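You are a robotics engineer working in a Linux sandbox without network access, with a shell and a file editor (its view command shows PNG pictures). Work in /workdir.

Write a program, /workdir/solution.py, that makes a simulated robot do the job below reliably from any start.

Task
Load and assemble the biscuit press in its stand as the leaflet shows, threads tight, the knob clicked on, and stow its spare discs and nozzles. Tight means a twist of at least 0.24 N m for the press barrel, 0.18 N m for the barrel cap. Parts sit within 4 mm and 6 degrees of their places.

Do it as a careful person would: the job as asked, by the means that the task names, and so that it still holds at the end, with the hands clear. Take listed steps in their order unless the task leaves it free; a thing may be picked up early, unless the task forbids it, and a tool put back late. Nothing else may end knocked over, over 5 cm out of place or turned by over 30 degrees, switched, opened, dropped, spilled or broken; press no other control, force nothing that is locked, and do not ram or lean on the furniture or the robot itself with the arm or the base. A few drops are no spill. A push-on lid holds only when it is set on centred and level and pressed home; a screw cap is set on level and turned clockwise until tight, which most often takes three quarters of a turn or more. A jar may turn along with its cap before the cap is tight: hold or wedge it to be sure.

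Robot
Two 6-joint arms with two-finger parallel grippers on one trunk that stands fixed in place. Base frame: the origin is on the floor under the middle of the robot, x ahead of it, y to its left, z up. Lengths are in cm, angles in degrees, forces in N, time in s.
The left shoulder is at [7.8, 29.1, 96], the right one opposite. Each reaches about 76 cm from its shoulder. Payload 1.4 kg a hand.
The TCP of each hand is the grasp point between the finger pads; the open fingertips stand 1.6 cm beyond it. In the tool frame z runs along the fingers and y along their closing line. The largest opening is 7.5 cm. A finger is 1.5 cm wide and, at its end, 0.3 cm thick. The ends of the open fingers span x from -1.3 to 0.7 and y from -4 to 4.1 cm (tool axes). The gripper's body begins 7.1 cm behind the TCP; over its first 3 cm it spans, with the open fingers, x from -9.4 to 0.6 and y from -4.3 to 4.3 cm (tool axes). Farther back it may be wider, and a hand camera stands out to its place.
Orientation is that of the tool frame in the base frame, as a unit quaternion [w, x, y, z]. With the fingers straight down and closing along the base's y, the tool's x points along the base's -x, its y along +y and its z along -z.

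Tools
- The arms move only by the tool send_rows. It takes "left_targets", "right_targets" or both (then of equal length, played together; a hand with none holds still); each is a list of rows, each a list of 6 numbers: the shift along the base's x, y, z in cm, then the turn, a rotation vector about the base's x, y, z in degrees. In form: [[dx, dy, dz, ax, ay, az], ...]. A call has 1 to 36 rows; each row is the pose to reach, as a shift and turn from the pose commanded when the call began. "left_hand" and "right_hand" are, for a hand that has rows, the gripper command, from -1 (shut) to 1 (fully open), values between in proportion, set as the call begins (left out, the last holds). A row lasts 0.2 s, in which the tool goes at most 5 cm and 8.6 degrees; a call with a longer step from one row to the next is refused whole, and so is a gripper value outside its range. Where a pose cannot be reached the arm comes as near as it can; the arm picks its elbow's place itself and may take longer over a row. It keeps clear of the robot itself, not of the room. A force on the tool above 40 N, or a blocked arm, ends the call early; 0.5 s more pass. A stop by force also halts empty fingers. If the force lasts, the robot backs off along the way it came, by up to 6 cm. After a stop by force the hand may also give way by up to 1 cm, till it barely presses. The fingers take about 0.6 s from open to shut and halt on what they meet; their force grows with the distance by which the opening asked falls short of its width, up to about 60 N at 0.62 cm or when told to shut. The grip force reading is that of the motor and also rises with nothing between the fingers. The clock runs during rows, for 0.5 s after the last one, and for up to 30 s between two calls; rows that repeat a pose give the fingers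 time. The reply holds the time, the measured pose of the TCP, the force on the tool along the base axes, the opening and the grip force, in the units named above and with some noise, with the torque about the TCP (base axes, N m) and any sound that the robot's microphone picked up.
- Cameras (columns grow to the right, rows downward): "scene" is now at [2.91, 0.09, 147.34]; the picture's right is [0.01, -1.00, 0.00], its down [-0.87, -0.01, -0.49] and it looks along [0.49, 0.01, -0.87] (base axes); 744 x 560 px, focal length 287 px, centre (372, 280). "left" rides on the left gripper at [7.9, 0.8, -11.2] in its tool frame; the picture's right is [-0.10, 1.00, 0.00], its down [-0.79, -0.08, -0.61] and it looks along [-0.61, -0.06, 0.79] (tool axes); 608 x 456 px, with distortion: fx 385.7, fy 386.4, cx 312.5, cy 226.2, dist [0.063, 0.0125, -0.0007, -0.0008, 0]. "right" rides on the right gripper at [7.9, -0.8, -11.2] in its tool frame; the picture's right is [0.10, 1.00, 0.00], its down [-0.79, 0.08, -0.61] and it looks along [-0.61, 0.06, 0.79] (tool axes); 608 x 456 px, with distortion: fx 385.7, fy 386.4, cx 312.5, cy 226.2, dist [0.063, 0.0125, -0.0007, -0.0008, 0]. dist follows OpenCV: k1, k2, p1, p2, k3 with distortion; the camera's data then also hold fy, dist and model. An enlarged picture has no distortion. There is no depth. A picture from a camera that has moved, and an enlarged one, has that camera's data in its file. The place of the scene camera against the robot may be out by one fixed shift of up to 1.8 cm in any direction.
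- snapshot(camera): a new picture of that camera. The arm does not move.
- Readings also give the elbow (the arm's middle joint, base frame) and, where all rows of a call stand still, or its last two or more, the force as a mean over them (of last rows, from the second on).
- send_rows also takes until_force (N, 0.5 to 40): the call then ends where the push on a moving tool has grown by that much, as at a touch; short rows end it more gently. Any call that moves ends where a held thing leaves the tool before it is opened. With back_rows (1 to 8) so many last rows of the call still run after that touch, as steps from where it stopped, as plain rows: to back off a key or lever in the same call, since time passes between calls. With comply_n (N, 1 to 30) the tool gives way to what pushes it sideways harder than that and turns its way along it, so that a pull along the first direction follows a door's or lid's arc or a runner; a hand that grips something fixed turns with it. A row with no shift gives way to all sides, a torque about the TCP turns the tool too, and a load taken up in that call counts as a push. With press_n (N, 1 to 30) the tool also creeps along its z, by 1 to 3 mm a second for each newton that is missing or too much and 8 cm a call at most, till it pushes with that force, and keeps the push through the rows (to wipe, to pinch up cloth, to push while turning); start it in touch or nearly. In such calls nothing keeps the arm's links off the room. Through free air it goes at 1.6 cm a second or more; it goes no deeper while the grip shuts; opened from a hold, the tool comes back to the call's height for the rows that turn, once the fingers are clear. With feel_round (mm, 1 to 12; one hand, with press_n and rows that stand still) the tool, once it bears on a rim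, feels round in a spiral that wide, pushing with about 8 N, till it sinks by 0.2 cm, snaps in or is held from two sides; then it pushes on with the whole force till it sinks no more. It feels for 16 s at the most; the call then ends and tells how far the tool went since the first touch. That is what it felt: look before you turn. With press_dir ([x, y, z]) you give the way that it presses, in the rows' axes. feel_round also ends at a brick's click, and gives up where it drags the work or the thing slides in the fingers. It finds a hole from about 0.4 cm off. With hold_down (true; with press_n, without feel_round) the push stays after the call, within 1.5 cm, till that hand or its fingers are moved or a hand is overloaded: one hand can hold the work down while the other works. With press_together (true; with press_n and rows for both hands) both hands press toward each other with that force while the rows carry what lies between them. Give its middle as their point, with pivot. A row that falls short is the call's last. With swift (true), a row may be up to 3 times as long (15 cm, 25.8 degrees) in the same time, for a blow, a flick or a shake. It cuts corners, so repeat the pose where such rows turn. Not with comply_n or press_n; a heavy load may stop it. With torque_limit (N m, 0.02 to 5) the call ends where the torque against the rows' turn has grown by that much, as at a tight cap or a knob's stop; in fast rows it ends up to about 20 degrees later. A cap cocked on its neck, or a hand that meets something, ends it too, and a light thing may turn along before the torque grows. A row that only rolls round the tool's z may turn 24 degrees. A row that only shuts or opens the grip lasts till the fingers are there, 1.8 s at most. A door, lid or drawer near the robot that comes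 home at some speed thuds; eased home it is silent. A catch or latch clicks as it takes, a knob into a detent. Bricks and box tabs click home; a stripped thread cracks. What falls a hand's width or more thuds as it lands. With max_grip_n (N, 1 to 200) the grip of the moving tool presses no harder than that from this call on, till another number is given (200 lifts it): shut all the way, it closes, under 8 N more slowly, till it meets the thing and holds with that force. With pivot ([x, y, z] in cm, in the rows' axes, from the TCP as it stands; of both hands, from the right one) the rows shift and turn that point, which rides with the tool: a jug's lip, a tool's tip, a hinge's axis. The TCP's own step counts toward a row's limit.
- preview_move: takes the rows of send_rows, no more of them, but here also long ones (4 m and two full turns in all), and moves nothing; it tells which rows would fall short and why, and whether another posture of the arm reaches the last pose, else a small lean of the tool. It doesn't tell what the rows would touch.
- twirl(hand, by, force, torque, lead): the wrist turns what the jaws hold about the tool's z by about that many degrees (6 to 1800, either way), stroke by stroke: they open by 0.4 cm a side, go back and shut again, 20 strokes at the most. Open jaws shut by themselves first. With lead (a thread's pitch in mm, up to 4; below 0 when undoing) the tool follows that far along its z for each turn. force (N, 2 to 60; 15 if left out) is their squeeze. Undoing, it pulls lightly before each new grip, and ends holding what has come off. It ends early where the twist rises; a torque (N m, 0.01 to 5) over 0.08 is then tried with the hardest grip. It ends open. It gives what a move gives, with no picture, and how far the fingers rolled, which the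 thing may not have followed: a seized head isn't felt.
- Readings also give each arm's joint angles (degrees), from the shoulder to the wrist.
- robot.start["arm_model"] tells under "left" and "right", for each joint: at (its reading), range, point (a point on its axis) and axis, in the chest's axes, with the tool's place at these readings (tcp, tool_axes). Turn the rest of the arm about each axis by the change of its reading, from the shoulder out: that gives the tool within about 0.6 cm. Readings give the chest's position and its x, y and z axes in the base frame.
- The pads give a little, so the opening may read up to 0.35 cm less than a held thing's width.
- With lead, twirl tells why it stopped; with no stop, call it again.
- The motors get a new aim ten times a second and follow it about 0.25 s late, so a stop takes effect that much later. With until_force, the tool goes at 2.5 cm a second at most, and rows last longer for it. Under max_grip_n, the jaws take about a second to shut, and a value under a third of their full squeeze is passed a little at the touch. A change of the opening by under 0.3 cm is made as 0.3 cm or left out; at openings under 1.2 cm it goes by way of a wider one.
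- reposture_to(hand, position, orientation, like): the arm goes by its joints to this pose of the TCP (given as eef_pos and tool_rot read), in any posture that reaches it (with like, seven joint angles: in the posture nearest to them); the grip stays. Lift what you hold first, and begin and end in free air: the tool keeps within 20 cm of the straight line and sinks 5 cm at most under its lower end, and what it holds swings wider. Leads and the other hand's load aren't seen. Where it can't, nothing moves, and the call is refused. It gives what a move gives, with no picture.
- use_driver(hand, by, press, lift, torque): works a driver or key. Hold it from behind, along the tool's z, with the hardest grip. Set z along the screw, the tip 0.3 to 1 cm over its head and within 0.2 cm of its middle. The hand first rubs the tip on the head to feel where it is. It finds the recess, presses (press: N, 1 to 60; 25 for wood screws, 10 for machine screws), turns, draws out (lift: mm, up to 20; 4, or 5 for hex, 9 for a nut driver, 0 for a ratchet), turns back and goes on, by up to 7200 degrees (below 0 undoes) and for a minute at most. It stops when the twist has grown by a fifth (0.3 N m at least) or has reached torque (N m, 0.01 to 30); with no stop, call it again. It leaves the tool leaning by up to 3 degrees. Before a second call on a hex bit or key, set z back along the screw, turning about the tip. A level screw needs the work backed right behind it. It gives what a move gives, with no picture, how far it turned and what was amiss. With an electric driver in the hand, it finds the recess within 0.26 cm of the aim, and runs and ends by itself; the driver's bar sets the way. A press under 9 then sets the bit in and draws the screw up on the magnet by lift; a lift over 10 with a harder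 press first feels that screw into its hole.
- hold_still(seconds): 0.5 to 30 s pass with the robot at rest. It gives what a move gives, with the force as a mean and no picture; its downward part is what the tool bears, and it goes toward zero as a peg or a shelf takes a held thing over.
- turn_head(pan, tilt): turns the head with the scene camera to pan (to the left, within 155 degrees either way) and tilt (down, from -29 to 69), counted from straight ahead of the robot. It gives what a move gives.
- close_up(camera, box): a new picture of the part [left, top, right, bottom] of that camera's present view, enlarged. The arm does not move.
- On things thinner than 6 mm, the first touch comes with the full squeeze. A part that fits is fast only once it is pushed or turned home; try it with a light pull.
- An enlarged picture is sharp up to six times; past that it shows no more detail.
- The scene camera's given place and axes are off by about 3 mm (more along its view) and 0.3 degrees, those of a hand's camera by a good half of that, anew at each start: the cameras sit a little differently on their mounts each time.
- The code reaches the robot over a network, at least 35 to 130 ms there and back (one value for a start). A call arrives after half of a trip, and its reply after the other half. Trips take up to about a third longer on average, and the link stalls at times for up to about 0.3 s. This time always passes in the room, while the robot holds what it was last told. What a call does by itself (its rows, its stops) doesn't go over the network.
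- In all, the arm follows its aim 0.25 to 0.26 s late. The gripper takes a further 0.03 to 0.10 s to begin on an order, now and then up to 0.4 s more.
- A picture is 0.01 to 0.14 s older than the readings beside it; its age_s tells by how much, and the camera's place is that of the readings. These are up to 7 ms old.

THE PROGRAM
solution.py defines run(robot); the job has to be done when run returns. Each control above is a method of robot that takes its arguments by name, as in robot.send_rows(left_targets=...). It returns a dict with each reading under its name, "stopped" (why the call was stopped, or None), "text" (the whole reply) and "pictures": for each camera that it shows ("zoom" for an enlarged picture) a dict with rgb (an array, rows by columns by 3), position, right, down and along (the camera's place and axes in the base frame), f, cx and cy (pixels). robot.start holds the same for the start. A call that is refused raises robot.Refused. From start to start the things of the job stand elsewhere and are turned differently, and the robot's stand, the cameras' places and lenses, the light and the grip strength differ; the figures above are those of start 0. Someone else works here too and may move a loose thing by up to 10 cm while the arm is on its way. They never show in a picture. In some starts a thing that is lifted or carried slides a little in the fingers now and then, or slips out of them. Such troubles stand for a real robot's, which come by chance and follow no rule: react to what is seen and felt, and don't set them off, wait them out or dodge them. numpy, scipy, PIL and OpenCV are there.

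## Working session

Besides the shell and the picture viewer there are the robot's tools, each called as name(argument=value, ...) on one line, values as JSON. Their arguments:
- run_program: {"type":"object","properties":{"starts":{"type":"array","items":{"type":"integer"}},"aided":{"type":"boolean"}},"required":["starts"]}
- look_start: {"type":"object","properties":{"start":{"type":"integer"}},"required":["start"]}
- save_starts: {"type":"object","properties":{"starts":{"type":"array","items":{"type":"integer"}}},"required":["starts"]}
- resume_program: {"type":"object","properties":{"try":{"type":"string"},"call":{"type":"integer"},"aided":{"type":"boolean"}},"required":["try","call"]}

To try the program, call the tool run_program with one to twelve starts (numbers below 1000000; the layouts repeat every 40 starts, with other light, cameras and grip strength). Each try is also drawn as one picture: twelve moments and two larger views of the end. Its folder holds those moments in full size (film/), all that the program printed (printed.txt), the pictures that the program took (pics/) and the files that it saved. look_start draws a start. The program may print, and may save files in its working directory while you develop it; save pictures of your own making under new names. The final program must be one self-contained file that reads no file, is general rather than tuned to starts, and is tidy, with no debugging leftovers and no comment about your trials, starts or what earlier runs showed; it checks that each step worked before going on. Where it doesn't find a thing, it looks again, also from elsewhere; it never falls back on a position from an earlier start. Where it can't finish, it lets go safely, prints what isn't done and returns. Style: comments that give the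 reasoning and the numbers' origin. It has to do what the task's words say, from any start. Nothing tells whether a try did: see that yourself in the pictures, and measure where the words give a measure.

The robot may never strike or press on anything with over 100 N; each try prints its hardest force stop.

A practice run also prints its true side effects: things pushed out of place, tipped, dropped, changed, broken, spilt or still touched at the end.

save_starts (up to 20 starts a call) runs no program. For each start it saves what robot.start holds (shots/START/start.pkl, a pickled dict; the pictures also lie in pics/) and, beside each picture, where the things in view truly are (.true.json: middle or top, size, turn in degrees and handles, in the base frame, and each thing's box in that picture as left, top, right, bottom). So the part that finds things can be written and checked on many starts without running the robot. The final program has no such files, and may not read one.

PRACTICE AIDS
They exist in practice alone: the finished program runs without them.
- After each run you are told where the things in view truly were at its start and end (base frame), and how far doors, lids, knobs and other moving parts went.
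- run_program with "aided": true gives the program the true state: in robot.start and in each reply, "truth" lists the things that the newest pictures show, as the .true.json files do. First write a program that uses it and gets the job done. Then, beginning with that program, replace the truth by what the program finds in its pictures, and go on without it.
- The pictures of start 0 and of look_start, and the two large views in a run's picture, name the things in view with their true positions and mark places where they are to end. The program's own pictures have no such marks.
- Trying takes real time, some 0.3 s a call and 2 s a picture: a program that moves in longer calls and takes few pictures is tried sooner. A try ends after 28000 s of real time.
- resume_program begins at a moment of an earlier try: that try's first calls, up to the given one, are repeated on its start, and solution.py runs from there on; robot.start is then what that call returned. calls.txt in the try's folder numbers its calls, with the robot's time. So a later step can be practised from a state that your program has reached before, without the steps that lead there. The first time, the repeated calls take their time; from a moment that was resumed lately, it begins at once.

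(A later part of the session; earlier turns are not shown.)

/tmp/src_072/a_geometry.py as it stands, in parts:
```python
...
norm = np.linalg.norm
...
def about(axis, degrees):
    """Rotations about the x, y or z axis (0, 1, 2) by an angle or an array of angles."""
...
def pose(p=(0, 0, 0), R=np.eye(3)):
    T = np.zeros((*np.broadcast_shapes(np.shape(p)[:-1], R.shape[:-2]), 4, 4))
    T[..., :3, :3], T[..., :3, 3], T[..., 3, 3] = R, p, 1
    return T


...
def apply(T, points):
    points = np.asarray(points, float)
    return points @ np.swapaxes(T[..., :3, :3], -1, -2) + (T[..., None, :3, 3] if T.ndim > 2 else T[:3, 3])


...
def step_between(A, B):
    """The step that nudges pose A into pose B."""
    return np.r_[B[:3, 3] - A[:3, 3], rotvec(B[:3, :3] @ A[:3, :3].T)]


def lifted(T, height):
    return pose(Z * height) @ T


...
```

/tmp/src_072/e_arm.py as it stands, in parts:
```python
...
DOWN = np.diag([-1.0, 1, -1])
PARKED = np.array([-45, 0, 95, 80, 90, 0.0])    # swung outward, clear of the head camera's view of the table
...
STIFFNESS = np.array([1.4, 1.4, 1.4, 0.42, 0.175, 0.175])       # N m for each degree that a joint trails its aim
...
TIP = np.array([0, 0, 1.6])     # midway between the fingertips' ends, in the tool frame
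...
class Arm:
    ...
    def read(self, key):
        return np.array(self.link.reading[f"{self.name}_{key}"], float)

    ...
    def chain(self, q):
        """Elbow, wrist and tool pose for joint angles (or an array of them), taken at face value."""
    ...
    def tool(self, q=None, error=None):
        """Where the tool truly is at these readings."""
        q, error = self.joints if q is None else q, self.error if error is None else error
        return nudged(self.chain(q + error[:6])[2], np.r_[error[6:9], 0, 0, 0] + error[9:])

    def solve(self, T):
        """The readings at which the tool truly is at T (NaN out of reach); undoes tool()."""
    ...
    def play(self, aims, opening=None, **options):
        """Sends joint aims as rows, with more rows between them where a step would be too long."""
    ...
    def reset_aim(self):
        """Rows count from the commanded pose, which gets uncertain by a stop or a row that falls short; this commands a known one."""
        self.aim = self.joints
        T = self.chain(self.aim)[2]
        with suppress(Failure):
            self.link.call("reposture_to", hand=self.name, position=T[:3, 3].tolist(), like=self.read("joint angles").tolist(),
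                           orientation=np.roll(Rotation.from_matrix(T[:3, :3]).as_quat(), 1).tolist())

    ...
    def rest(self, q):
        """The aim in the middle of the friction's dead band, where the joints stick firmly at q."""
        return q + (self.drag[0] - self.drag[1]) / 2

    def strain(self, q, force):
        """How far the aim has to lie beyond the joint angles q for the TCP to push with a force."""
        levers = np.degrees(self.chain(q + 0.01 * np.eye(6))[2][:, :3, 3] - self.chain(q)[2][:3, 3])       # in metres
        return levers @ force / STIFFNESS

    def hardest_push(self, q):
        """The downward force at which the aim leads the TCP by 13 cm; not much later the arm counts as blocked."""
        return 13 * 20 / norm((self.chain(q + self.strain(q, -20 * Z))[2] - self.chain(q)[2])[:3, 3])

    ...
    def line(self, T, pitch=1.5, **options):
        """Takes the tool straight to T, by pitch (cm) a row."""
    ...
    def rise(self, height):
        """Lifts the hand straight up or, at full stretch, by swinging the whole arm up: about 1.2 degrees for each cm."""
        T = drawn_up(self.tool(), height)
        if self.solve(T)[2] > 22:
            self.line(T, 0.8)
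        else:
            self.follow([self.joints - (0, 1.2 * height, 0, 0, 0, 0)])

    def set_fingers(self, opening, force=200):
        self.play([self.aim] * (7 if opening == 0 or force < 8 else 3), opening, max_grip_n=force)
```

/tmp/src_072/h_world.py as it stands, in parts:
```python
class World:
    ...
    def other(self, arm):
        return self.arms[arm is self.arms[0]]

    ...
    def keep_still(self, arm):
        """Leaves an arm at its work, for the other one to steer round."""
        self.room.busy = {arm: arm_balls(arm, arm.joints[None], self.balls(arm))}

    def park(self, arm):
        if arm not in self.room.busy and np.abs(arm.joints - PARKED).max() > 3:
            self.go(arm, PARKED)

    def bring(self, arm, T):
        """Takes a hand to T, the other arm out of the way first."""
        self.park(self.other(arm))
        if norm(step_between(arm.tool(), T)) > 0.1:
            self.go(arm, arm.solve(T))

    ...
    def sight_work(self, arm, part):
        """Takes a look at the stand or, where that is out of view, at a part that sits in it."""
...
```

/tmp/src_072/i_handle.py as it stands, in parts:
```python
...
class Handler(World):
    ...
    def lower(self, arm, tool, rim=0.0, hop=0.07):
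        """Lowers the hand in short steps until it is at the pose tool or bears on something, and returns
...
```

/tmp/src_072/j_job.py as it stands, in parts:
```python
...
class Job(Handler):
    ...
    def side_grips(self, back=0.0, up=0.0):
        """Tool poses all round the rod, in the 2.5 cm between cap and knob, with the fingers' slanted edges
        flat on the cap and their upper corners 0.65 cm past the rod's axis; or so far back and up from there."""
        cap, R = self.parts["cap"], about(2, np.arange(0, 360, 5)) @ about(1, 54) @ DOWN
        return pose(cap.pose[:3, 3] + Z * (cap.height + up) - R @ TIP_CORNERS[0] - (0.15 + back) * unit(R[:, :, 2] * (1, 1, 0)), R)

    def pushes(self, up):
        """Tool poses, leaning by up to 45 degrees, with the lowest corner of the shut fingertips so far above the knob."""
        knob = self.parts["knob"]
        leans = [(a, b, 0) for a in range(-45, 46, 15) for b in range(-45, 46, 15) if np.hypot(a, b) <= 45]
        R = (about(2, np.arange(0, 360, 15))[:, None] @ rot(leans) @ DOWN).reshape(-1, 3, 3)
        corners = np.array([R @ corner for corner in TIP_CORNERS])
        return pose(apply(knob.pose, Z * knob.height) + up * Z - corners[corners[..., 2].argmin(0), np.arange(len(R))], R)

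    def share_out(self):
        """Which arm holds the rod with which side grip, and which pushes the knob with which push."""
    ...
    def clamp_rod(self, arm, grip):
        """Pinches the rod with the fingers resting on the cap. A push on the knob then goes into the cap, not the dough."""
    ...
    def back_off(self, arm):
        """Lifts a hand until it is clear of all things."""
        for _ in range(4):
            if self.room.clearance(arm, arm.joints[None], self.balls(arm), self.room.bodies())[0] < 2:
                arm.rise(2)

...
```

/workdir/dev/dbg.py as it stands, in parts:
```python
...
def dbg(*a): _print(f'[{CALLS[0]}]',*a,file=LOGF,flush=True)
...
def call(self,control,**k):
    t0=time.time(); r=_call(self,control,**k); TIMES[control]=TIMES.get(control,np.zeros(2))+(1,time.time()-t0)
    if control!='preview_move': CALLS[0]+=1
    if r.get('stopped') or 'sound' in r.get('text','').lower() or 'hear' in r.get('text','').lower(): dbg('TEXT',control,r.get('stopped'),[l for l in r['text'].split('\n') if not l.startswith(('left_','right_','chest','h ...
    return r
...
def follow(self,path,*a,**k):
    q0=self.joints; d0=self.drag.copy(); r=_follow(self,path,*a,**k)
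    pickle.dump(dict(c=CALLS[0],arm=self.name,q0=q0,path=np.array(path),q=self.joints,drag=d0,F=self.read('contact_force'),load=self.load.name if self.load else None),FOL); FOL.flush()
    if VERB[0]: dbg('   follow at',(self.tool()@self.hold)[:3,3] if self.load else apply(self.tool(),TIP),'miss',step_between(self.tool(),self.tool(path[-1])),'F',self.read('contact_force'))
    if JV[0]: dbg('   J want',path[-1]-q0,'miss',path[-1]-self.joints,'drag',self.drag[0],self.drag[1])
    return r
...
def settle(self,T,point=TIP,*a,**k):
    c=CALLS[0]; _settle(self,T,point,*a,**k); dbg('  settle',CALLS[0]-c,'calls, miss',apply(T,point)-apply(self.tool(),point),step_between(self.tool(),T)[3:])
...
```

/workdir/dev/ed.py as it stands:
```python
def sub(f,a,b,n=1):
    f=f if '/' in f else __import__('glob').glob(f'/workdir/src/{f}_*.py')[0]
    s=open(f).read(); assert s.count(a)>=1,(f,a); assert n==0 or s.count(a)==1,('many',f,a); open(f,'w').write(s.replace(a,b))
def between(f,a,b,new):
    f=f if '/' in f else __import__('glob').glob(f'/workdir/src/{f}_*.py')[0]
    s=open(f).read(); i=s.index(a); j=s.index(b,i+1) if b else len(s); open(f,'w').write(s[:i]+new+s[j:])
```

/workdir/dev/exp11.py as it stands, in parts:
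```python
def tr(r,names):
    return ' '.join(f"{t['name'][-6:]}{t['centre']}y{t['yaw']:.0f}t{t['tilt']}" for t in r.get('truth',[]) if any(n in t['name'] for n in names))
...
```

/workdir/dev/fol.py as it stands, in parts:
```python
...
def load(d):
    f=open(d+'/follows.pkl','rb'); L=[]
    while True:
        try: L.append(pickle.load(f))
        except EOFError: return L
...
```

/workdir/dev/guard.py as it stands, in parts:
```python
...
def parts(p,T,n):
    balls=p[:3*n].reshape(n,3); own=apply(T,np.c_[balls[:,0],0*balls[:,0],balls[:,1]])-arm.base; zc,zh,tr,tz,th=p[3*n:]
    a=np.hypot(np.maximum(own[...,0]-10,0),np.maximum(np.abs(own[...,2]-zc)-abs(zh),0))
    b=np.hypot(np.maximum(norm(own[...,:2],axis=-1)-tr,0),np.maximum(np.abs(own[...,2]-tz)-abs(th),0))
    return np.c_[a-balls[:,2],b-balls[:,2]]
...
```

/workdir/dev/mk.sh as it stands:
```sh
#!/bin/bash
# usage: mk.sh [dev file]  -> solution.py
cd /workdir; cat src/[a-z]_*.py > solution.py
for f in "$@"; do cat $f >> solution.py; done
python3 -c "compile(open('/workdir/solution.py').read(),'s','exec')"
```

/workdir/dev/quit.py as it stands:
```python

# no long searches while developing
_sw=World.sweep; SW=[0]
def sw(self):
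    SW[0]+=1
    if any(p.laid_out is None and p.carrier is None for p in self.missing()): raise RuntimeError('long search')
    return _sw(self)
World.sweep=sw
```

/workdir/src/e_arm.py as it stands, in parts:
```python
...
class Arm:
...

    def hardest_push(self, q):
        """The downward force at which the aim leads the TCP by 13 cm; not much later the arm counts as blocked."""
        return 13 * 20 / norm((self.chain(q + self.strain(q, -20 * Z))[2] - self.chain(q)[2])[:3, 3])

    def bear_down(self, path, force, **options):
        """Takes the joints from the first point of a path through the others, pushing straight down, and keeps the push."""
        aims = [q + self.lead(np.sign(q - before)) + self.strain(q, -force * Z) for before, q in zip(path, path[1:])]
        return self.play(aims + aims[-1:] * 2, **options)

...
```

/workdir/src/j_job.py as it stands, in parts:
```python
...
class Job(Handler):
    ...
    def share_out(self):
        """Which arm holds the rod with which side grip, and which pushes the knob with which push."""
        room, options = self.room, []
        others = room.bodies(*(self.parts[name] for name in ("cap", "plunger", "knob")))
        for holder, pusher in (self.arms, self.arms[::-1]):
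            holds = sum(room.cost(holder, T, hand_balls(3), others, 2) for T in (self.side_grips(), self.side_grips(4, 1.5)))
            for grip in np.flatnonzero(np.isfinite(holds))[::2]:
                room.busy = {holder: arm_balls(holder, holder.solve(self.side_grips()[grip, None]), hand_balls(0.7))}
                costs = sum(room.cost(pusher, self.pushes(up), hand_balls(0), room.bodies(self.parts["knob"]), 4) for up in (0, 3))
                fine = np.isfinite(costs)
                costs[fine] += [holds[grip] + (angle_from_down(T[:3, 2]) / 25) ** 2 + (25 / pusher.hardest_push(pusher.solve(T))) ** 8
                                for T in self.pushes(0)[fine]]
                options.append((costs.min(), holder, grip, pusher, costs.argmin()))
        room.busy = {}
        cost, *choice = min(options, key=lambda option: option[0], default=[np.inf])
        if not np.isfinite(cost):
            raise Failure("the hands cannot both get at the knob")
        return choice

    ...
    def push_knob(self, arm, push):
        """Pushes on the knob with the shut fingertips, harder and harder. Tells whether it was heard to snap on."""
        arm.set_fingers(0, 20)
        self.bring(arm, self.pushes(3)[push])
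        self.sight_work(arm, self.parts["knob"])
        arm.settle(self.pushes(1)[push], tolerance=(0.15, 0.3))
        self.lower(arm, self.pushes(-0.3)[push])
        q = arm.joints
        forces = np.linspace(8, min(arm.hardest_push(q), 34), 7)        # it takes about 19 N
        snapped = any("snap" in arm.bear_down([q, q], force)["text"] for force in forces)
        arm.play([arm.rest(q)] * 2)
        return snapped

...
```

View /workdir/view/m.png

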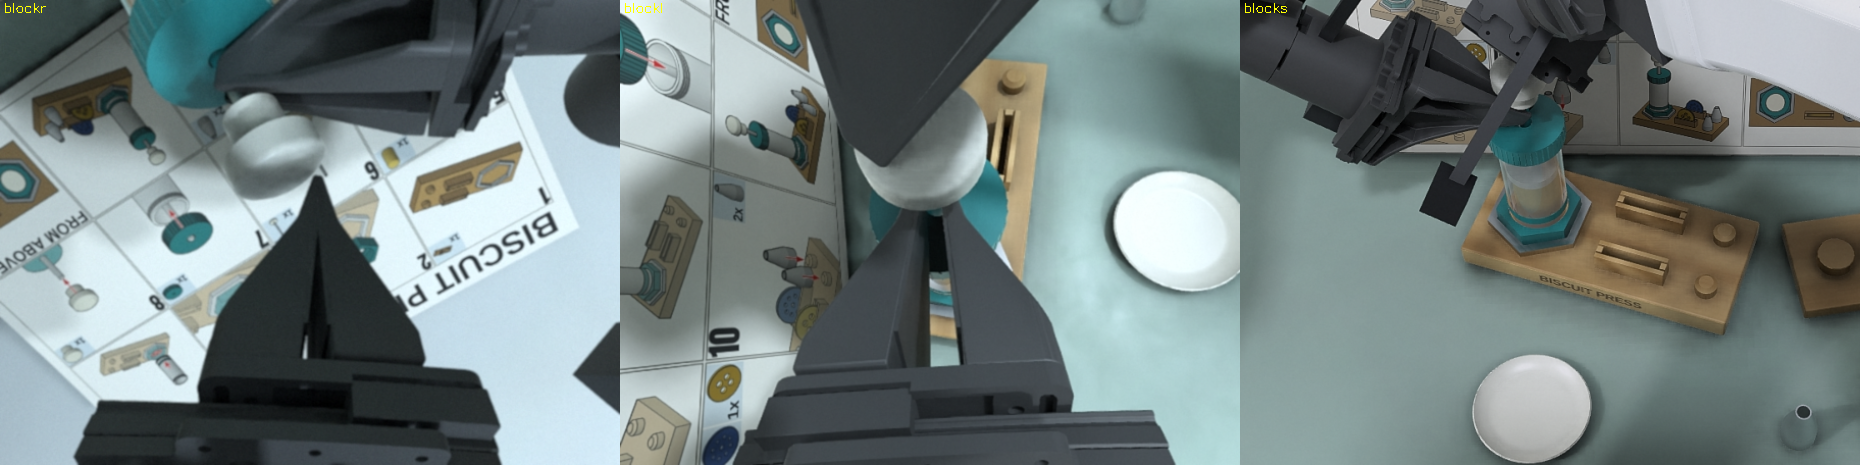

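```bash
cd /workdir; cat > dev/exp28.py <<'EOF'

def pk(self, arm, push, forces, tag):
    arm.set_fingers(0, 20)
    self.bring(arm, self.pushes(3)[push])
    self.sight_work(arm, self.parts["knob"])
    arm.settle(self.pushes(1)[push], tolerance=(0.15, 0.3))
    self.lower(arm, self.pushes(-0.3)[push])
    q = arm.joints; h=self.other(arm)
    def show(t):
        r=self.link.reading; dbg('X',tag,t,'q',arm.joints,'aim',arm.aim,'tip',apply(arm.tool(),TIP),'F',arm.read('contact_force'),r.get('stopped'), 'snap' in r['text'])
    show('start')
    for f in forces:
        a=q+arm.strain(q,-f*Z); start=arm.chain(arm.aim)[2]
        path=np.linspace(arm.aim,a,4)[1:].tolist()+[a]*2
        rows=[step_between(start,arm.chain(np.array(x))[2]).tolist() for x in path]
        dbg('X   preview',self.link.call('preview_move',right_targets=rows)['text'][:300])
        r=self.link.call('send_rows',right_targets=rows); arm.aim=a; show(f)
        if r['stopped']: arm.reset_aim(); break
    arm.play([arm.rest(q)]*2); self.back_off(arm)
def click(self):
    holder, grip, pusher, push = self.share_out()
    self.clamp_rod(holder, grip); self.keep_still(holder)
    # does the preview know the other arm?
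    self.bring(pusher, self.pushes(3)[push])
    d=holder.tool()[:3,3]-8*holder.tool()[:3,2]-pusher.tool()[:3,3]
    dbg('X into other',self.link.call('preview_move',right_targets=[[*(d*k/8),0,0,0] for k in range(1,9)])['text'][:500])
    pk(self,pusher,push,(8,12,14,16),'holder')
    self.park(pusher); self.room.busy={}
    holder.set_fingers(3); holder.line(lifted(holder.tool(), 0.4)); holder.line(self.side_grips(4, 1.5)[grip], 0.8); self.park(holder)
    pk(self,pusher,push,(8,12,14,16,18),'alone')
    raise RuntimeError('enough')
Job.click_on=click
EOF
dev/mk.sh dev/dbg.py dev/exp11.py dev/quit.py dev/exp28.py
```

```text
(no output)
```

resume_program(try="073_start66", call=619, aided=true)

```text
start 66: the program ran to its end; ended at 1533 s after 149 calls; force stops 0; side effects: press dough broken; picture: runs/076_start66/film.png
truly, at the start (base frame, cm): press stand middle [49.1, 4.1, 74.9], turned -105.0 degrees; six-sided end ring middle [47.8, 42.8, 73.8], turned -13.0 degrees; pattern disc middle [47.5, -12.8, 75.4], turned -80.0 degrees; pattern disc middle [50.8, -19.6, 76.4], turned -80.0 degrees; pattern disc middle [46.5, -20.4, 76.4], turned -80.0 degrees; chilled dough roll middle [35.3, 9.5, 75.9], turned 89.0 degrees; plunger middle [52.3, 20.6, 77.6], turned -29.0 degrees; piping nozzle middle [36.4, -16.1, 74.9], turned -113.0 degrees; piping nozzle middle [33.7, -9.3, 74.9], turned 46.0 degrees; press barrel middle [64.7, 33.2, 75.3], turned 140.0 degrees; barrel cap middle [40.9, 31.4, 73.7], turned 162.0 degrees; plunger knob middle [31.8, 26.3, 74.4], turned 84.0 degrees; saucer middle [35.3, 9.5, 73.6], turned 89.0 degrees; drying block middle [48.2, -16.5, 74.4], turned -80.0 degrees; pineapple biscuit middle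 [32.4, 53.6, 74.5], turned -70.0 degrees; leaflet middle [67.9, 4.0, 86.3], turned -90.0 degrees
truly, at the end (base frame, cm): press stand middle [49.1, 4.3, 74.9], turned -108.0 degrees; six-sided end ring middle [50.9, 9.8, 76.0], turned -109.0 degrees; pattern disc middle [50.9, 9.9, 75.8], turned -12.0 degrees; pattern disc middle [50.8, -19.6, 76.4], turned -80.0 degrees; pattern disc middle [46.5, -20.4, 76.4], turned -80.0 degrees; chilled dough roll middle [51.1, 9.7, 78.3], turned 66.0 degrees; plunger middle [50.9, 9.8, 85.1], turned -23.0 degrees; piping nozzle middle [36.4, -16.1, 74.9], turned -113.0 degrees; piping nozzle middle [33.7, -9.3, 74.9], turned 46.0 degrees; press barrel middle [50.9, 9.8, 81.0], turned -104.0 degrees; barrel cap middle [50.9, 9.8, 85.8], turned 122.0 degrees; plunger knob middle [50.9, 9.8, 90.1], turned 29.0 degrees; leaflet middle [67.9, 4.0, 86.3], turned -90.0 degrees; saucer middle [35.3, 9.5, 73.6], turned 89.0 degrees; pineapple biscuit middle [32.4, 53.6, 74.5], turned -70.0 degrees; pineapple biscuit middle [32.4, 59.5, 74.5], turned -110.0 degrees
```

```bash
cd /workdir; d=$(ls -d runs/076*); grep "\] X" $d/dbg.txt | cut -c1-330 | tail -50; tail -4 $d/dbg.txt | cut -c1-200
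```

```text
[711] X into other right hand would fall short: row 3, 4, 5, 6, 7, 8 (row 3: the arm can't take that pose from this posture; short by 0.8 cm and 0.0 degrees; no clear posture reaches the last pose from here; it does with the tool turned by [23.0, -15.0, 13.0] degrees about the base axes)
[727] X holder start q [ 39.8  50.1  53.5  42.3 104.   63.9] aim [ 39.68  50.9   53.22  43.61 103.86  64.13] tip [52.13  9.74 93.77] F [-2.8 -2.1 -0.6] None False
[727] X   preview every row is in reach
[728] X holder 8 q [ 39.8  50.   53.9  42.2 104.2  63.7] aim [ 39.8   53.39  55.63  44.61 103.93  63.06] tip [52.09  9.61 93.62] F [-1.4 -1.6  5.9] None False
[728] X   preview every row is in reach
[729] X holder 12 q [ 39.9  50.1  54.1  42.  104.3  63.6] aim [ 39.8   55.04  56.7   45.76 103.89  62.65] tip [52.03  9.66 93.42] F [-1.7 -2.5  9.3] None False
[729] X   preview every row is in reach
[730] X holder 14 q [ 39.9  50.6  54.   39.4 104.   63.9] aim [ 39.8   55.86  57.24  46.34 103.87  62.44] tip [52.7  10.37 93.69] F [0.6 0.9 0.2] stopped in row 5 (right hand): the arm was blocked (hand on something outside); the commanded pose is now the measured one False
[752] X alone start q [ 39.6  50.8  51.6  44.2 103.9  64. ] aim [ 39.42  51.44  51.94  44.52 103.84  64.06] tip [52.11  9.6  93.86] F [0.4 0.2 1.8] None False
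[752] X   preview every row is in reach
[753] X alone 8 q [ 39.6  50.9  52.5  44.  104.1  63.7] aim [ 39.6   54.09  53.72  46.46 103.84  63.18] tip [51.96  9.37 93.16] F [-0.1  0.4  6. ] None False
[753] X   preview every row is in reach
[754] X alone 12 q [ 39.7  51.5  52.9  43.1 104.2  63.6] aim [ 39.6   55.73  54.78  47.59 103.81  62.77] tip [52.03  9.53 92.48] F [-2.5 -2.   7.4] None False
[754] X   preview every row is in reach
[755] X alone 14 q [ 39.7  51.7  52.9  42.2 104.   63.9] aim [ 39.6   56.55  55.31  48.16 103.79  62.57] tip [52.24  9.81 92.51] F [-0.6  0.4  3.5] stopped in row 5 (right hand): the arm was blocked (hand on something outside); the commanded pose is now the measured one False
    raise RuntimeError('enough')
RuntimeError: enough

[759] TIMES {'reposture_to': [4.0, 3.0], 'send_rows': [126.0, 193.0], 'snapshot': [10.0, 6.0], 'preview_move': [7.0, 1.0]} cpu 5 wall 207
```

```bash
cd /workdir; cat > dev/exp29.py <<'EOF'

def pk(self, arm, push):
    arm.set_fingers(0, 20)
    self.bring(arm, self.pushes(3)[push])
    self.sight_work(arm, self.parts["knob"])
    arm.settle(self.pushes(1)[push], tolerance=(0.15, 0.3))
    self.lower(arm, self.pushes(-0.3)[push])
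    q = arm.joints; h=self.other(arm)
    def show(t):
        r=self.link.reading; dbg('X',t,'q',arm.joints,'tip',apply(arm.tool(),TIP),'F',arm.read('contact_force'),r.get('stopped'), 'snap' in r['text'])
    show('start')
    for f in (14,17,20,23,26,30):
        a,b=q+arm.strain(q,-f*Z),q+arm.strain(q,-6*Z)
        try: r=arm.play([a]*4+[b]*2)
        except Stopped as e: dbg('X',e); show(f); break
        show(f)
    arm.play([arm.rest(q)]*2); dbg('X',tr(self.link.call('snapshot',camera='right'),['knob','plunger']))
    raise RuntimeError('enough')
Job.push_knob=pk
EOF
dev/mk.sh dev/dbg.py dev/exp11.py dev/quit.py dev/exp29.py
```

```text
(no output)
```

resume_program(try="073_start66", call=619, aided=true)

```text
start 66: the program ran to its end; ended at 1448 s after 90 calls; force stops 0; side effects: none; picture: runs/077_start66/film.png
truly, at the start (base frame, cm): press stand middle [49.1, 4.1, 74.9], turned -105.0 degrees; six-sided end ring middle [47.8, 42.8, 73.8], turned -13.0 degrees; pattern disc middle [47.5, -12.8, 75.4], turned -80.0 degrees; pattern disc middle [50.8, -19.6, 76.4], turned -80.0 degrees; pattern disc middle [46.5, -20.4, 76.4], turned -80.0 degrees; chilled dough roll middle [35.3, 9.5, 75.9], turned 89.0 degrees; plunger middle [52.3, 20.6, 77.6], turned -29.0 degrees; piping nozzle middle [36.4, -16.1, 74.9], turned -113.0 degrees; piping nozzle middle [33.7, -9.3, 74.9], turned 46.0 degrees; press barrel middle [64.7, 33.2, 75.3], turned 140.0 degrees; barrel cap middle [40.9, 31.4, 73.7], turned 162.0 degrees; plunger knob middle [31.8, 26.3, 74.4], turned 84.0 degrees; saucer middle [35.3, 9.5, 73.6], turned 89.0 degrees; drying block middle [48.2, -16.5, 74.4], turned -80.0 degrees; pineapple biscuit middle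 [32.4, 53.6, 74.5], turned -70.0 degrees; leaflet middle [67.9, 4.0, 86.3], turned -90.0 degrees
truly, at the end (base frame, cm): press stand middle [49.1, 4.3, 74.9], turned -108.0 degrees; six-sided end ring middle [50.9, 9.8, 76.0], turned -110.0 degrees; pattern disc middle [50.9, 9.9, 75.8], turned -12.0 degrees; pattern disc middle [50.8, -19.6, 76.4], turned -80.0 degrees; pattern disc middle [46.5, -20.4, 76.4], turned -80.0 degrees; chilled dough roll middle [51.0, 9.8, 78.5], turned 60.0 degrees; plunger middle [50.9, 9.8, 85.6], turned -38.0 degrees; piping nozzle middle [36.4, -16.1, 74.9], turned -113.0 degrees; piping nozzle middle [33.7, -9.3, 74.9], turned 46.0 degrees; press barrel middle [50.9, 9.8, 81.0], turned -105.0 degrees; barrel cap middle [50.9, 9.8, 85.8], turned 121.0 degrees; plunger knob middle [50.9, 9.8, 90.6], turned 21.0 degrees; leaflet middle [67.9, 4.0, 86.3], turned -90.0 degrees; saucer middle [35.3, 9.5, 73.6], turned 89.0 degrees; drying block middle [48.2, -16.5, 74.4], turned -80.0 degrees
```

```bash
cd /workdir; d=$(ls -d runs/077*); grep "\] X" $d/dbg.txt | cut -c1-330 | tail -50; tail -4 $d/dbg.txt | cut -c1-200
```

```text
[692] X start q [ 39.9  50.4  52.5  43.6 104.7  64.1] tip [52.11  9.55 93.82] F [-0.3  0.5  1.8] None False
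[693] X 14 q [ 39.9  51.   52.7  41.6 104.9  63.9] tip [52.63  9.9  93.58] F [-2.9 -2.8  4.9] None False
[694] X 17 q [ 40.   50.9  53.1  40.9 104.9  63.9] tip [52.65 10.06 93.59] F [ 0.8 -0.5  5.5] None False
[695] X 20 q [ 39.8  52.2  53.5  37.2 104.9  63.9] tip [53.62 10.61 92.95] F [2.1 1.2 4.8] None False
[696] X 23 q [ 39.8  52.7  51.9  39.  104.9  63.9] tip [53.54 10.53 93.05] F [-1.6 -0.2  3.1] None False
[697] X 26 q [ 39.9  52.4  53.3  37.1 105.   63.9] tip [53.64 10.73 92.91] F [2.2 0.8 3.9] None False
[698] X 30 q [ 39.9  53.4  51.4  38.3 104.9  64. ] tip [53.75 10.87 92.86] F [0.4 1.9 3.1] None False
[700] X lunger[50.9, 9.8, 85.5]y-37t1 r knob[51.0, 9.9, 90.5]y22t0
    raise RuntimeError('enough')
RuntimeError: enough

[707] TIMES {'reposture_to': [2.0, 1.0], 'send_rows': [76.0, 111.0], 'snapshot': [10.0, 6.0]} cpu 5 wall 121
```

```bash
cd /workdir; grep -ln "STIFF\|stiff" dev/*.py /tmp/src_*/e_arm.py; grep -n "STIFF" dev/*.py | cut -c1-200 | head; grep -h "^STIFFNESS" runs/0[1-4]*/solution.py | sort | uniq -c; for r in runs/01* runs/02*; do echo -n "$r: "; grep -h "^STIFFNESS" $r/solution.py | cut -c1-70; echo; done 2>/dev/null | grep STIFF | head -20
```

```text
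/tmp/src_049/e_arm.py
/tmp/src_050/e_arm.py
/tmp/src_056/e_arm.py
/tmp/src_061/e_arm.py
/tmp/src_067/e_arm.py
/tmp/src_069/e_arm.py
/tmp/src_072/e_arm.py
     50 STIFFNESS = np.array([1.4, 1.4, 1.4, 0.42, 0.175, 0.175])       # N m for each degree that a joint trails its aim
runs/022_start9: STIFFNESS = np.array([1.4, 1.4, 1.4, 0.42, 0.175, 0.175])       # N m 
runs/023_start9: STIFFNESS = np.array([1.4, 1.4, 1.4, 0.42, 0.175, 0.175])       # N m 
runs/024_start9: STIFFNESS = np.array([1.4, 1.4, 1.4, 0.42, 0.175, 0.175])       # N m 
runs/025_start9: STIFFNESS = np.array([1.4, 1.4, 1.4, 0.42, 0.175, 0.175])       # N m 
runs/026_start9: STIFFNESS = np.array([1.4, 1.4, 1.4, 0.42, 0.175, 0.175])       # N m 
runs/027_start9: STIFFNESS = np.array([1.4, 1.4, 1.4, 0.42, 0.175, 0.175])       # N m 
runs/028_start9: STIFFNESS = np.array([1.4, 1.4, 1.4, 0.42, 0.175, 0.175])       # N m 
runs/029_start0: STIFFNESS = np.array([1.4, 1.4, 1.4, 0.42, 0.175, 0.175])       # N m 
runs/029_start1: STIFFNESS = np.array([1.4, 1.4, 1.4, 0.42, 0.175, 0.175])       # N m 
```

```bash
cd /workdir; cat > dev/exp30.py <<'EOF'

def run(robot):
    j=Job(robot); W[0]=j; out=[]
    st=pickle.load(open('/workdir/runs/073_start66/state_19.pkl','rb')); j.room.__dict__.update(st['room'])
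    for k,d in st['parts'].items(): j.parts[k].__dict__.update(d); j.parts[k].carrier=j.parts.get(d['carrier'])
    for a,d in zip(j.arms,st['arms']): a.error=d['error']
    for arm in j.arms:
        arm.reset_aim(); arm.follow(np.linspace(arm.joints, PARKED, 4)[1:])
    for arm,xy,az in ((j.arms[1],(33,-28),0),(j.arms[0],(53,32),0)):
      arm.set_fingers(0,20)
      for tilt,side in ((-35,0),(0,0),(-20,20)):
        R=about(2,az)@about(1,tilt)@about(0,side)@DOWN
        T=pose(np.r_[xy,j.room.table+0.3]-R@TIP,R)
        try:
          j.bring(arm,lifted(T,3))
          for K3 in (0.42,0.175):
            STIFFNESS[3]=K3
            arm.settle(lifted(T,1),tolerance=(0.2,0.3)); j.lower(arm,lifted(T,-1)); q=arm.joints; t0=apply(arm.tool(),TIP)
            for f in (6,12,18,24):
                a=q+arm.strain(q,-f*Z); arm.play([a]*2); arm.play([a]*4)
                F=arm.read('mean force'); qq=arm.joints; Tq=arm.chain(qq)[2]
                lev=np.degrees(apply(arm.chain(qq+0.01*np.eye(6))[2],TIP)-apply(Tq,TIP))
                dbg('X',arm.name[0],tilt,side,K3,f,'lag',a-qq,'F',F,'tau',-lev@F,'moved',qq-q,'slid',apply(arm.tool(),TIP)-t0); out.append((a-qq,-lev@F,qq-q))
            arm.play([arm.rest(q)]*2); arm.line(lifted(T,2))
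        except Failure as e: dbg('X',e); arm.reset_aim(); arm.rise(4)
      j.park(arm)
    pickle.dump(out,open('k.pkl','wb'))
EOF
dev/mk.sh dev/dbg.py dev/exp30.py
```

```text
(no output)
```

run_program(starts=[66], aided=true)

```text
start 66: the program ran to its end; ended at 310 s after 206 calls; force stops 1, the hardest at 40 N; side effects: none; picture: runs/078_start66/film.png
truly, at the start (base frame, cm): press stand middle [49.1, 4.1, 74.9], turned -105.0 degrees; six-sided end ring middle [47.8, 42.8, 73.8], turned -13.0 degrees; pattern disc middle [47.5, -12.8, 75.4], turned -80.0 degrees; pattern disc middle [50.8, -19.6, 76.4], turned -80.0 degrees; pattern disc middle [46.5, -20.4, 76.4], turned -80.0 degrees; chilled dough roll middle [35.3, 9.5, 75.9], turned 89.0 degrees; plunger middle [52.3, 20.6, 77.6], turned -29.0 degrees; piping nozzle middle [36.4, -16.1, 74.9], turned -113.0 degrees; piping nozzle middle [33.7, -9.3, 74.9], turned 46.0 degrees; press barrel middle [64.7, 33.2, 75.3], turned 140.0 degrees; barrel cap middle [40.9, 31.4, 73.7], turned 162.0 degrees; plunger knob middle [31.8, 26.3, 74.4], turned 84.0 degrees; saucer middle [35.3, 9.5, 73.6], turned 89.0 degrees; drying block middle [48.2, -16.5, 74.4], turned -80.0 degrees; pineapple biscuit middle [32.4, 53.6, 74.5], turned -70.0 degrees; leaflet middle [67.9, 4.0, 86.3], turned -90.0 degrees
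truly, at the end (base frame, cm): press stand middle [49.1, 4.1, 74.9], turned -105.0 degrees; six-sided end ring middle [47.8, 42.8, 73.8], turned -13.0 degrees; pattern disc middle [47.5, -12.8, 75.4], turned -80.0 degrees; pattern disc middle [50.8, -19.6, 76.4], turned -80.0 degrees; pattern disc middle [46.5, -20.4, 76.4], turned -80.0 degrees; chilled dough roll middle [35.3, 9.5, 75.9], turned 89.0 degrees; plunger middle [52.3, 20.6, 77.6], turned -29.0 degrees; piping nozzle middle [36.4, -16.1, 74.9], turned -113.0 degrees; piping nozzle middle [33.7, -9.3, 74.9], turned 46.0 degrees; press barrel middle [64.7, 33.2, 75.3], turned 140.0 degrees; barrel cap middle [40.9, 31.4, 73.7], turned 162.0 degrees; plunger knob middle [31.8, 26.3, 74.4], turned 84.0 degrees; pineapple biscuit middle [32.4, 53.6, 74.5], turned -70.0 degrees; pineapple biscuit middle [32.4, 59.5, 74.5], turned -110.0 degrees; pineapple biscuit middle [38.2, 53.6, 74.5], turned 170.0 degrees; biscuit sheet middle [35.3, 59.5, 73.4], turned -90.0 degrees
```

```bash
cd /workdir; d=$(ls -d runs/078*); grep "\] X" $d/dbg.txt | sed 's/  */ /g' | cut -c1-230 | tail -60
```

```text
[15] X the right arm was stopped: stopped in row 4 (right hand): the force on the tool passed its limit at 40 N (the readings are from after the stop); the commanded pose is now the measured one
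[28] X r 0 0 0.42 6 lag [ 0. 0.91 0.37 -1.05 0.23 -0.06] F [-0.7 -0.12 1.2 ] tau [[ 0.02 0. 0. 0. 0.02 0.02]
[30] X r 0 0 0.42 12 lag [ 0. 1.92 0.74 -2.09 0.47 -0.12] F [ 0.03 -0.32 8.91] tau [[ 0.08 0.06 0.06 0.06 0.08 0.08]
[32] X r 0 0 0.42 18 lag [ 0. 2.93 1.11 -3.14 0.8 -0.19] F [-0.78 -0.08 14.7 ] tau [[ 0. -0.04 -0.04 -0.04 0.01 0. ]
[34] X r 0 0 0.42 24 lag [ 0. 4.04 1.39 -4.19 1.04 -0.15] F [ 0.78 0.15 20.28] tau [[-0.02 -0.05 -0.05 -0.05 -0.01 -0.02]
[46] X r 0 0 0.175 6 lag [ 0. 1. 0.37 -1.61 0.32 -0.06] F [-0.62 0.13 1.57] tau [[-0.05 -0.06 -0.06 -0.06 -0.04 -0.05]
[48] X r 0 0 0.175 12 lag [ 0. 2.01 0.74 -4.03 0.54 -0.12] F [-0.51 -0.03 9.87] tau [[-0. -0.03 -0.03 -0.03 0. -0. ]
[50] X r 0 0 0.175 18 lag [ 0.1 3.01 1.11 -6.64 0.86 -0.08] F [-1.94 0.35 16.98] tau [[-0.13 -0.19 -0.19 -0.19 -0.11 -0.13]
[52] X r 0 0 0.175 24 lag [ 0. 4.12 1.37 -9.05 1.19 -0.14] F [-0.23 -0.12 24.88] tau [[ 0.03 -0.02 -0.02 -0.02 0.04 0.03]
[64] X r -20 20 0.42 6 lag [ 0. 0.85 0.39 -0.27 1.15 -0.48] F [-0.14 -0.18 1.51] tau [[ 0.04 0.04 0.04 0.04 0.05 0.04]
[66] X r -20 20 0.42 12 lag [ 0. 1.79 0.87 -0.34 2.71 -1.06] F [ 0.26 -0.48 8.05] tau [[ 0.13 0.15 0.15 0.15 0.17 0.12]
[68] X r -20 20 0.42 18 lag [ 0.1 2.84 1.26 -0.5 4.76 -1.54] F [-0.39 0.04 14.24] tau [[-0.02 0.01 0.01 0.01 0.07 -0.02]
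[70] X r -20 20 0.42 24 lag [ 0.1 3.79 1.85 -0.67 6.91 -2.11] F [-1.59 -0.4 18.21] tau [[ 0.06 0.09 0.09 0.09 0.18 0.07]
[88] X r -20 20 0.175 6 lag [ 0.2 1.05 0.38 -0.24 2.14 -0.6 ] F [-0.4 0.03 0.98] tau [[-0.02 -0.02 -0.02 -0.02 -0.01 -0.02]
[90] X r -20 20 0.175 12 lag [ 0. 1.8 0.96 -0.49 3.28 -1.1 ] F [-0.12 -0.27 5.72] tau [[ 0.06 0.08 0.08 0.08 0.1 0.06]
[92] X r -20 20 0.175 18 lag [ 0.1 2.85 1.35 -0.73 5.33 -1.7 ] F [-0.25 -0.67 12.22] tau [[ 0.16 0.19 0.19 0.19 0.23 0.16]
[94] X r -20 20 0.175 24 lag [ 0.2 3.8 1.83 -0.98 7.47 -2.3 ] F [-1.33 -0.32 18.57] tau [[ 0.04 0.08 0.08 0.08 0.17 0.05]
[109] X l -35 0 0.42 6 lag [-0.1 1.97 0.62 1.86 0.07 -0.04] F [ 0.06 -0.06 7.45] tau [[-0.03 0.04 0.04 0.04 -0.02 -0.03]
[111] X l -35 0 0.42 12 lag [-0.1 3.94 0.93 4.43 0.15 -0.07] F [-1.87 -0.1 13.25] tau [[-0.01 0.08 0.08 0.08 -0.01 -0.01]
[113] X l -35 0 0.42 18 lag [-0.1 5.71 1.95 5.79 0.32 -0.11] F [-2.72 -0.25 17.71] tau [[-0.07 0.06 0.06 0.06 -0.05 -0.07]
[115] X l -35 0 0.42 24 lag [-0.1 7.58 2.57 7.66 0.49 -0.14] F [-5.82 -0.18 26.44] tau [[ 0.02 0.18 0.18 0.18 0.03 0.02]
[126] X l -35 0 0.175 6 lag [-0.1 2.06 0.51 3.88 -0.02 0.06] F [1.04 0.13 7.84] tau [[ 0.04 0.12 0.12 0.12 0.04 0.04]
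[128] X l -35 0 0.175 12 lag [0. 3.82 1.42 7.06 0.16 0.03] F [ 0.99 -0.06 12.23] tau [[-0.05 0.07 0.07 0.07 -0.04 -0.05]
[130] X l -35 0 0.175 18 lag [ 0. 5.68 2.43 9.94 0.33 -0.01] F [ 0.34 -0.09 17.25] tau [[-0.05 0.11 0.11 0.11 -0.04 -0.05]
[132] X the left arm was stopped: stopped in row 2 (left hand): the arm was blocked (hand on something outside); the commanded pose is now the measured one
[144] X l 0 0 0.42 6 lag [-0.2 2.11 0.21 -0.55 -0.18 -0.12] F [2.33 0.46 5.23] tau [[ 0.18 0.21 0.21 0.21 0.17 0.18]
[146] X l 0 0 0.42 12 lag [-0.1 3.92 1.12 -1.51 -0.06 -0.04] F [-1.85 -0.05 9.56] tau [[ 0.01 -0.03 -0.03 -0.03 0.01 0.01]
[148] X l 0 0 0.42 18 lag [-0.1 5.93 1.53 -2.16 -0.13 -0.05] F [-0.27 0.13 15.5 ] tau [[ 0.06 0.04 0.04 0.04 0.06 0.06]
[150] X l 0 0 0.42 24 lag [ 0. 7.14 3.54 -3.82 -0.01 -0.07] F [-2.87 -0.37 20.71] tau [[-0.12 -0.19 -0.19 -0.19 -0.11 -0.12]
[159] X l 0 0 0.175 6 lag [ 0. 2.12 0.22 -1.54 0.12 -0.01] F [5. 0.09 7.28] tau [[-0.04 0.03 0.03 0.03 -0.04 -0.04]
[161] X l 0 0 0.175 12 lag [-0.1 3.73 1.64 -3.78 0.03 -0.03] F [-4.73 0.18 10.21] tau [[ 0.16 0.07 0.07 0.07 0.15 0.16]
[163] X l 0 0 0.175 18 lag [ 0.1 5.75 1.87 -5.41 0.05 -0.04] F [-0.93 -0.1 16.44] tau [[-0.03 -0.06 -0.06 -0.06 -0.03 -0.03]
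[165] X l 0 0 0.175 24 lag [ 0. 7.56 2.79 -7.35 0.06 -0.06] F [-5.4 -0.08 22.45] tau [[ 0.05 -0.05 -0.05 -0.05 0.05 0.05]
[178] X l -20 20 0.42 6 lag [ 0. 1.79 0.89 0.22 -1.62 0.37] F [-1.07 -0.34 5.64] tau [[-0.14 -0.13 -0.13 -0.13 -0.17 -0.14]
[180] X l -20 20 0.42 12 lag [ 0. 3.67 1.78 0.64 -3.35 0.84] F [ 0.31 -0.13 11.02] tau [[-0.07 -0.01 -0.01 -0.01 -0.12 -0.06]
[182] X l -20 20 0.42 18 lag [ 0. 5.46 2.77 0.86 -5.07 1.32] F [-0.62 0.02 16.63] tau [[ 0.02 0.08 0.08 0.08 -0.07 0.02]
[184] X l -20 20 0.42 24 lag [-0.1 7.24 3.65 1.18 -6.79 1.69] F [-1.09 0.14 23.32] tau [[ 0.08 0.16 0.16 0.16 -0.05 0.08]
[197] X l -20 20 0.175 6 lag [-0.1 1.89 0.99 0.75 -1.62 0.37] F [0.87 0.33 5.57] tau [[ 0.14 0.18 0.18 0.18 0.11 0.14]
[199] X l -20 20 0.175 12 lag [ 0. 3.78 1.79 1.7 -3.23 0.84] F [ 2.19 -0.05 11.72] tau [[-0.06 0.03 0.03 0.03 -0.11 -0.05]
[201] X l -20 20 0.175 18 lag [ 0.1 5.67 2.68 2.65 -5.05 1.31] F [ 1.57 -0.81 18.34] tau [[-0.41 -0.29 -0.29 -0.29 -0.48 -0.39]
[203] X l -20 20 0.175 24 lag [ 0. 7.46 3.37 3.4 -6.76 1.78] F [-0.11 -0.05 22.58] tau [[-0.02 0.07 0.07 0.07 -0.14 -0.02]
```

```bash
cd /workdir; cat > /tmp/e.py <<'EOF'
exec(open('/workdir/dev/ed.py').read())
sub('e','[1.4, 1.4, 1.4, 0.42, 0.175, 0.175])       #','[1.4, 1.4, 1.4, 0.175, 0.175, 0.175])      #')
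between('e','    def hardest_push','    def bear_down','''    def give(self, q):
        """By how many cm the aim has to lead the TCP for each newton of a downward push."""
        return norm((self.chain(q + self.strain(q, -Z))[2] - self.chain(q)[2])[:3, 3])

    def pulse(self, q, force):
        """Pushes straight down from the joint angles q for a second, and eases off within the same call:
        the robot takes an arm for blocked if a call ends with its aim far ahead."""
        return self.play([q + self.strain(q, -push * Z) for push in (force / 2, *[force] * 5, 5, 5)])

''')
sub('j','(25 / pusher.hardest_push(pusher.solve(T))) ** 8','(pusher.give(pusher.solve(T)) / 0.55) ** 4')
between('j','        forces = np.linspace(8','        arm.play([arm.rest(q)] * 2)','''        snapped = any("snap" in arm.pulse(q, force)["text"] for force in range(14, 33, 3))      # it takes about 19 N
''')
EOF
python3 /tmp/e.py; grep -n "def push_knob" -A12 src/j_job*; cat >> dev/exp11.py <<'EOF'
_pu=Arm.pulse
def pu(self,q,force):
    r=_pu(self,q,force); dbg('pulse',force,'tip',apply(self.tool(),TIP),'dq',self.joints-q,'F',self.read('contact_force'),'give',round(self.give(q),2),'snap' in r['text']); return r
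Arm.pulse=pu
EOF
echo 'del STEPS[7:]' > dev/exp31.py; dev/mk.sh dev/dbg.py dev/exp11.py dev/quit.py dev/exp31.py
```

```text
165:    def push_knob(self, arm, push):
166-        """Pushes on the knob with the shut fingertips, harder and harder. Tells whether it was heard to snap on."""
167-        arm.set_fingers(0, 20)
168-        self.bring(arm, self.pushes(3)[push])
169-        self.sight_work(arm, self.parts["knob"])
170-        arm.settle(self.pushes(1)[push], tolerance=(0.15, 0.3))
171-        self.lower(arm, self.pushes(-0.3)[push])
172-        q = arm.joints
173-        snapped = any("snap" in arm.pulse(q, force)["text"] for force in range(14, 33, 3))      # it takes about 19 N
174-        arm.play([arm.rest(q)] * 2)
175-        return snapped
176-
177-    def click_on(self):
```

resume_program(try="073_start66", call=619, aided=true)

```text
start 66: the program ran to its end; ended at 1617 s after 185 calls; force stops 0; side effects: none; picture: runs/079_start66/film.png
truly, at the start (base frame, cm): press stand middle [49.1, 4.1, 74.9], turned -105.0 degrees; six-sided end ring middle [47.8, 42.8, 73.8], turned -13.0 degrees; pattern disc middle [47.5, -12.8, 75.4], turned -80.0 degrees; pattern disc middle [50.8, -19.6, 76.4], turned -80.0 degrees; pattern disc middle [46.5, -20.4, 76.4], turned -80.0 degrees; chilled dough roll middle [35.3, 9.5, 75.9], turned 89.0 degrees; plunger middle [52.3, 20.6, 77.6], turned -29.0 degrees; piping nozzle middle [36.4, -16.1, 74.9], turned -113.0 degrees; piping nozzle middle [33.7, -9.3, 74.9], turned 46.0 degrees; press barrel middle [64.7, 33.2, 75.3], turned 140.0 degrees; barrel cap middle [40.9, 31.4, 73.7], turned 162.0 degrees; plunger knob middle [31.8, 26.3, 74.4], turned 84.0 degrees; saucer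 middle [35.3, 9.5, 73.6], turned 89.0 degrees; drying block middle [48.2, -16.5, 74.4], turned -80.0 degrees; pineapple biscuit middle [32.4, 53.6, 74.5], turned -70.0 degrees; leaflet middle [67.9, 4.0, 86.3], turned -90.0 degrees
truly, at the end (base frame, cm): press stand middle [49.1, 4.3, 74.9], turned -108.0 degrees; six-sided end ring middle [50.9, 9.8, 76.0], turned -109.0 degrees; pattern disc middle [50.9, 10.0, 75.8], turned -12.0 degrees; pattern disc middle [50.8, -19.6, 76.4], turned -80.0 degrees; pattern disc middle [46.5, -20.4, 76.4], turned -80.0 degrees; chilled dough roll middle [51.0, 9.8, 78.5], turned 63.0 degrees; plunger middle [51.0, 9.9, 85.6], turned -29.0 degrees; piping nozzle middle [36.4, -16.1, 74.9], turned -113.0 degrees; piping nozzle middle [33.7, -9.3, 74.9], turned 46.0 degrees; press barrel middle [50.9, 9.8, 81.0], turned -105.0 degrees; barrel cap middle [50.9, 9.8, 85.8], turned 121.0 degrees; plunger knob middle [51.0, 9.9, 90.5], turned 36.0 degrees; pineapple biscuit middle [32.4, 53.6, 74.5], turned -70.0 degrees; pineapple biscuit middle [32.4, 59.5, 74.5], turned -110.0 degrees; pineapple biscuit middle [38.2, 53.6, 74.5], turned 170.0 degrees; biscuit sheet middle [35.3, 59.5, 73.4], turned -90.0 degrees
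At the knob: the right arm was stopped: stopped in row 8 (right hand): the arm was blocked; the commanded pose is now the measured one.
The press is assembled.
```

```bash
cd /workdir; d=$(ls -d runs/079*); grep "pulse\|PRINT\|DONE\|TEXT" $d/dbg.txt | cut -c1-230 | tail -50; tail -4 $d/dbg.txt | cut -c1-200
```

```text
[714] pulse 14 tip [52.52  9.81 93.37] dq [ 0.   0.4 -0.3  0.2  0.  -0.1] F [0.5 1.1 6.2] give 0.87 False
[715] pulse 17 tip [52.52  9.81 93.3 ] dq [ 0.   0.3  0.1 -0.2  0.  -0.1] F [1.3 0.5 6.4] give 0.87 False
[716] pulse 20 tip [52.5   9.95 93.29] dq [ 0.1  0.2  0.5 -0.8  0.  -0.1] F [1.3 1.  7.6] give 0.87 False
[717] pulse 23 tip [52.64  9.92 93.37] dq [ 0.   0.4  0.  -0.6  0.   0. ] F [-3.  -2.4  5.9] give 0.87 False
[718] pulse 26 tip [52.62 10.02 93.33] dq [ 0.1  0.7 -0.5 -0.3  0.1  0.1] F [-2.8 -1.7  7.4] give 0.87 False
[719] TEXT send_rows stopped in row 8 (right hand): the arm was blocked; the commanded pose is now the measured one ["right joints allow a turn about the tool's z of: [40.0, -10.0]", 'stops so far: 1', 'stopped in row 8 (right han
[726] PRINT At the knob: the right arm was stopped: stopped in row 8 (right hand): the arm was blocked; the commanded pose is now the measured one.
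[786] pulse 14 tip [52.19  9.65 93.35] dq [ 0.1 -0.1  0.4 -0.1  0.  -0.1] F [1.4 1.6 6.8] give 0.85 False
[787] pulse 17 tip [52.34  9.76 93.33] dq [ 0.1  0.2  0.1 -0.4  0.1 -0.1] F [0.1 0.5 6.5] give 0.85 False
[788] TEXT send_rows None ["right joints allow a turn about the tool's z of: [40.0, -10.0]", 'heard: snap', 'stops so far: 1']
[788] pulse 20 tip [52.38  9.8  93.3 ] dq [ 0.1  0.4 -0.2 -0.3  0.1  0. ] F [-2.3 -2.2  5.6] give 0.85 True
[795] DONE knob t=1603 r knob[51.0, 9.9, 90.5]y36t0
[802] PRINT The press is assembled.
[795] SAVED knob
[801]   fingers 1.5 -> 1.5 0.1
[802] PRINT The press is assembled.
[802] TIMES {'reposture_to': [5.0, 2.0], 'send_rows': [159.0, 208.0], 'snapshot': [15.0, 9.0], 'close_up': [4.0, 2.0]} cpu 9 wall 230
```

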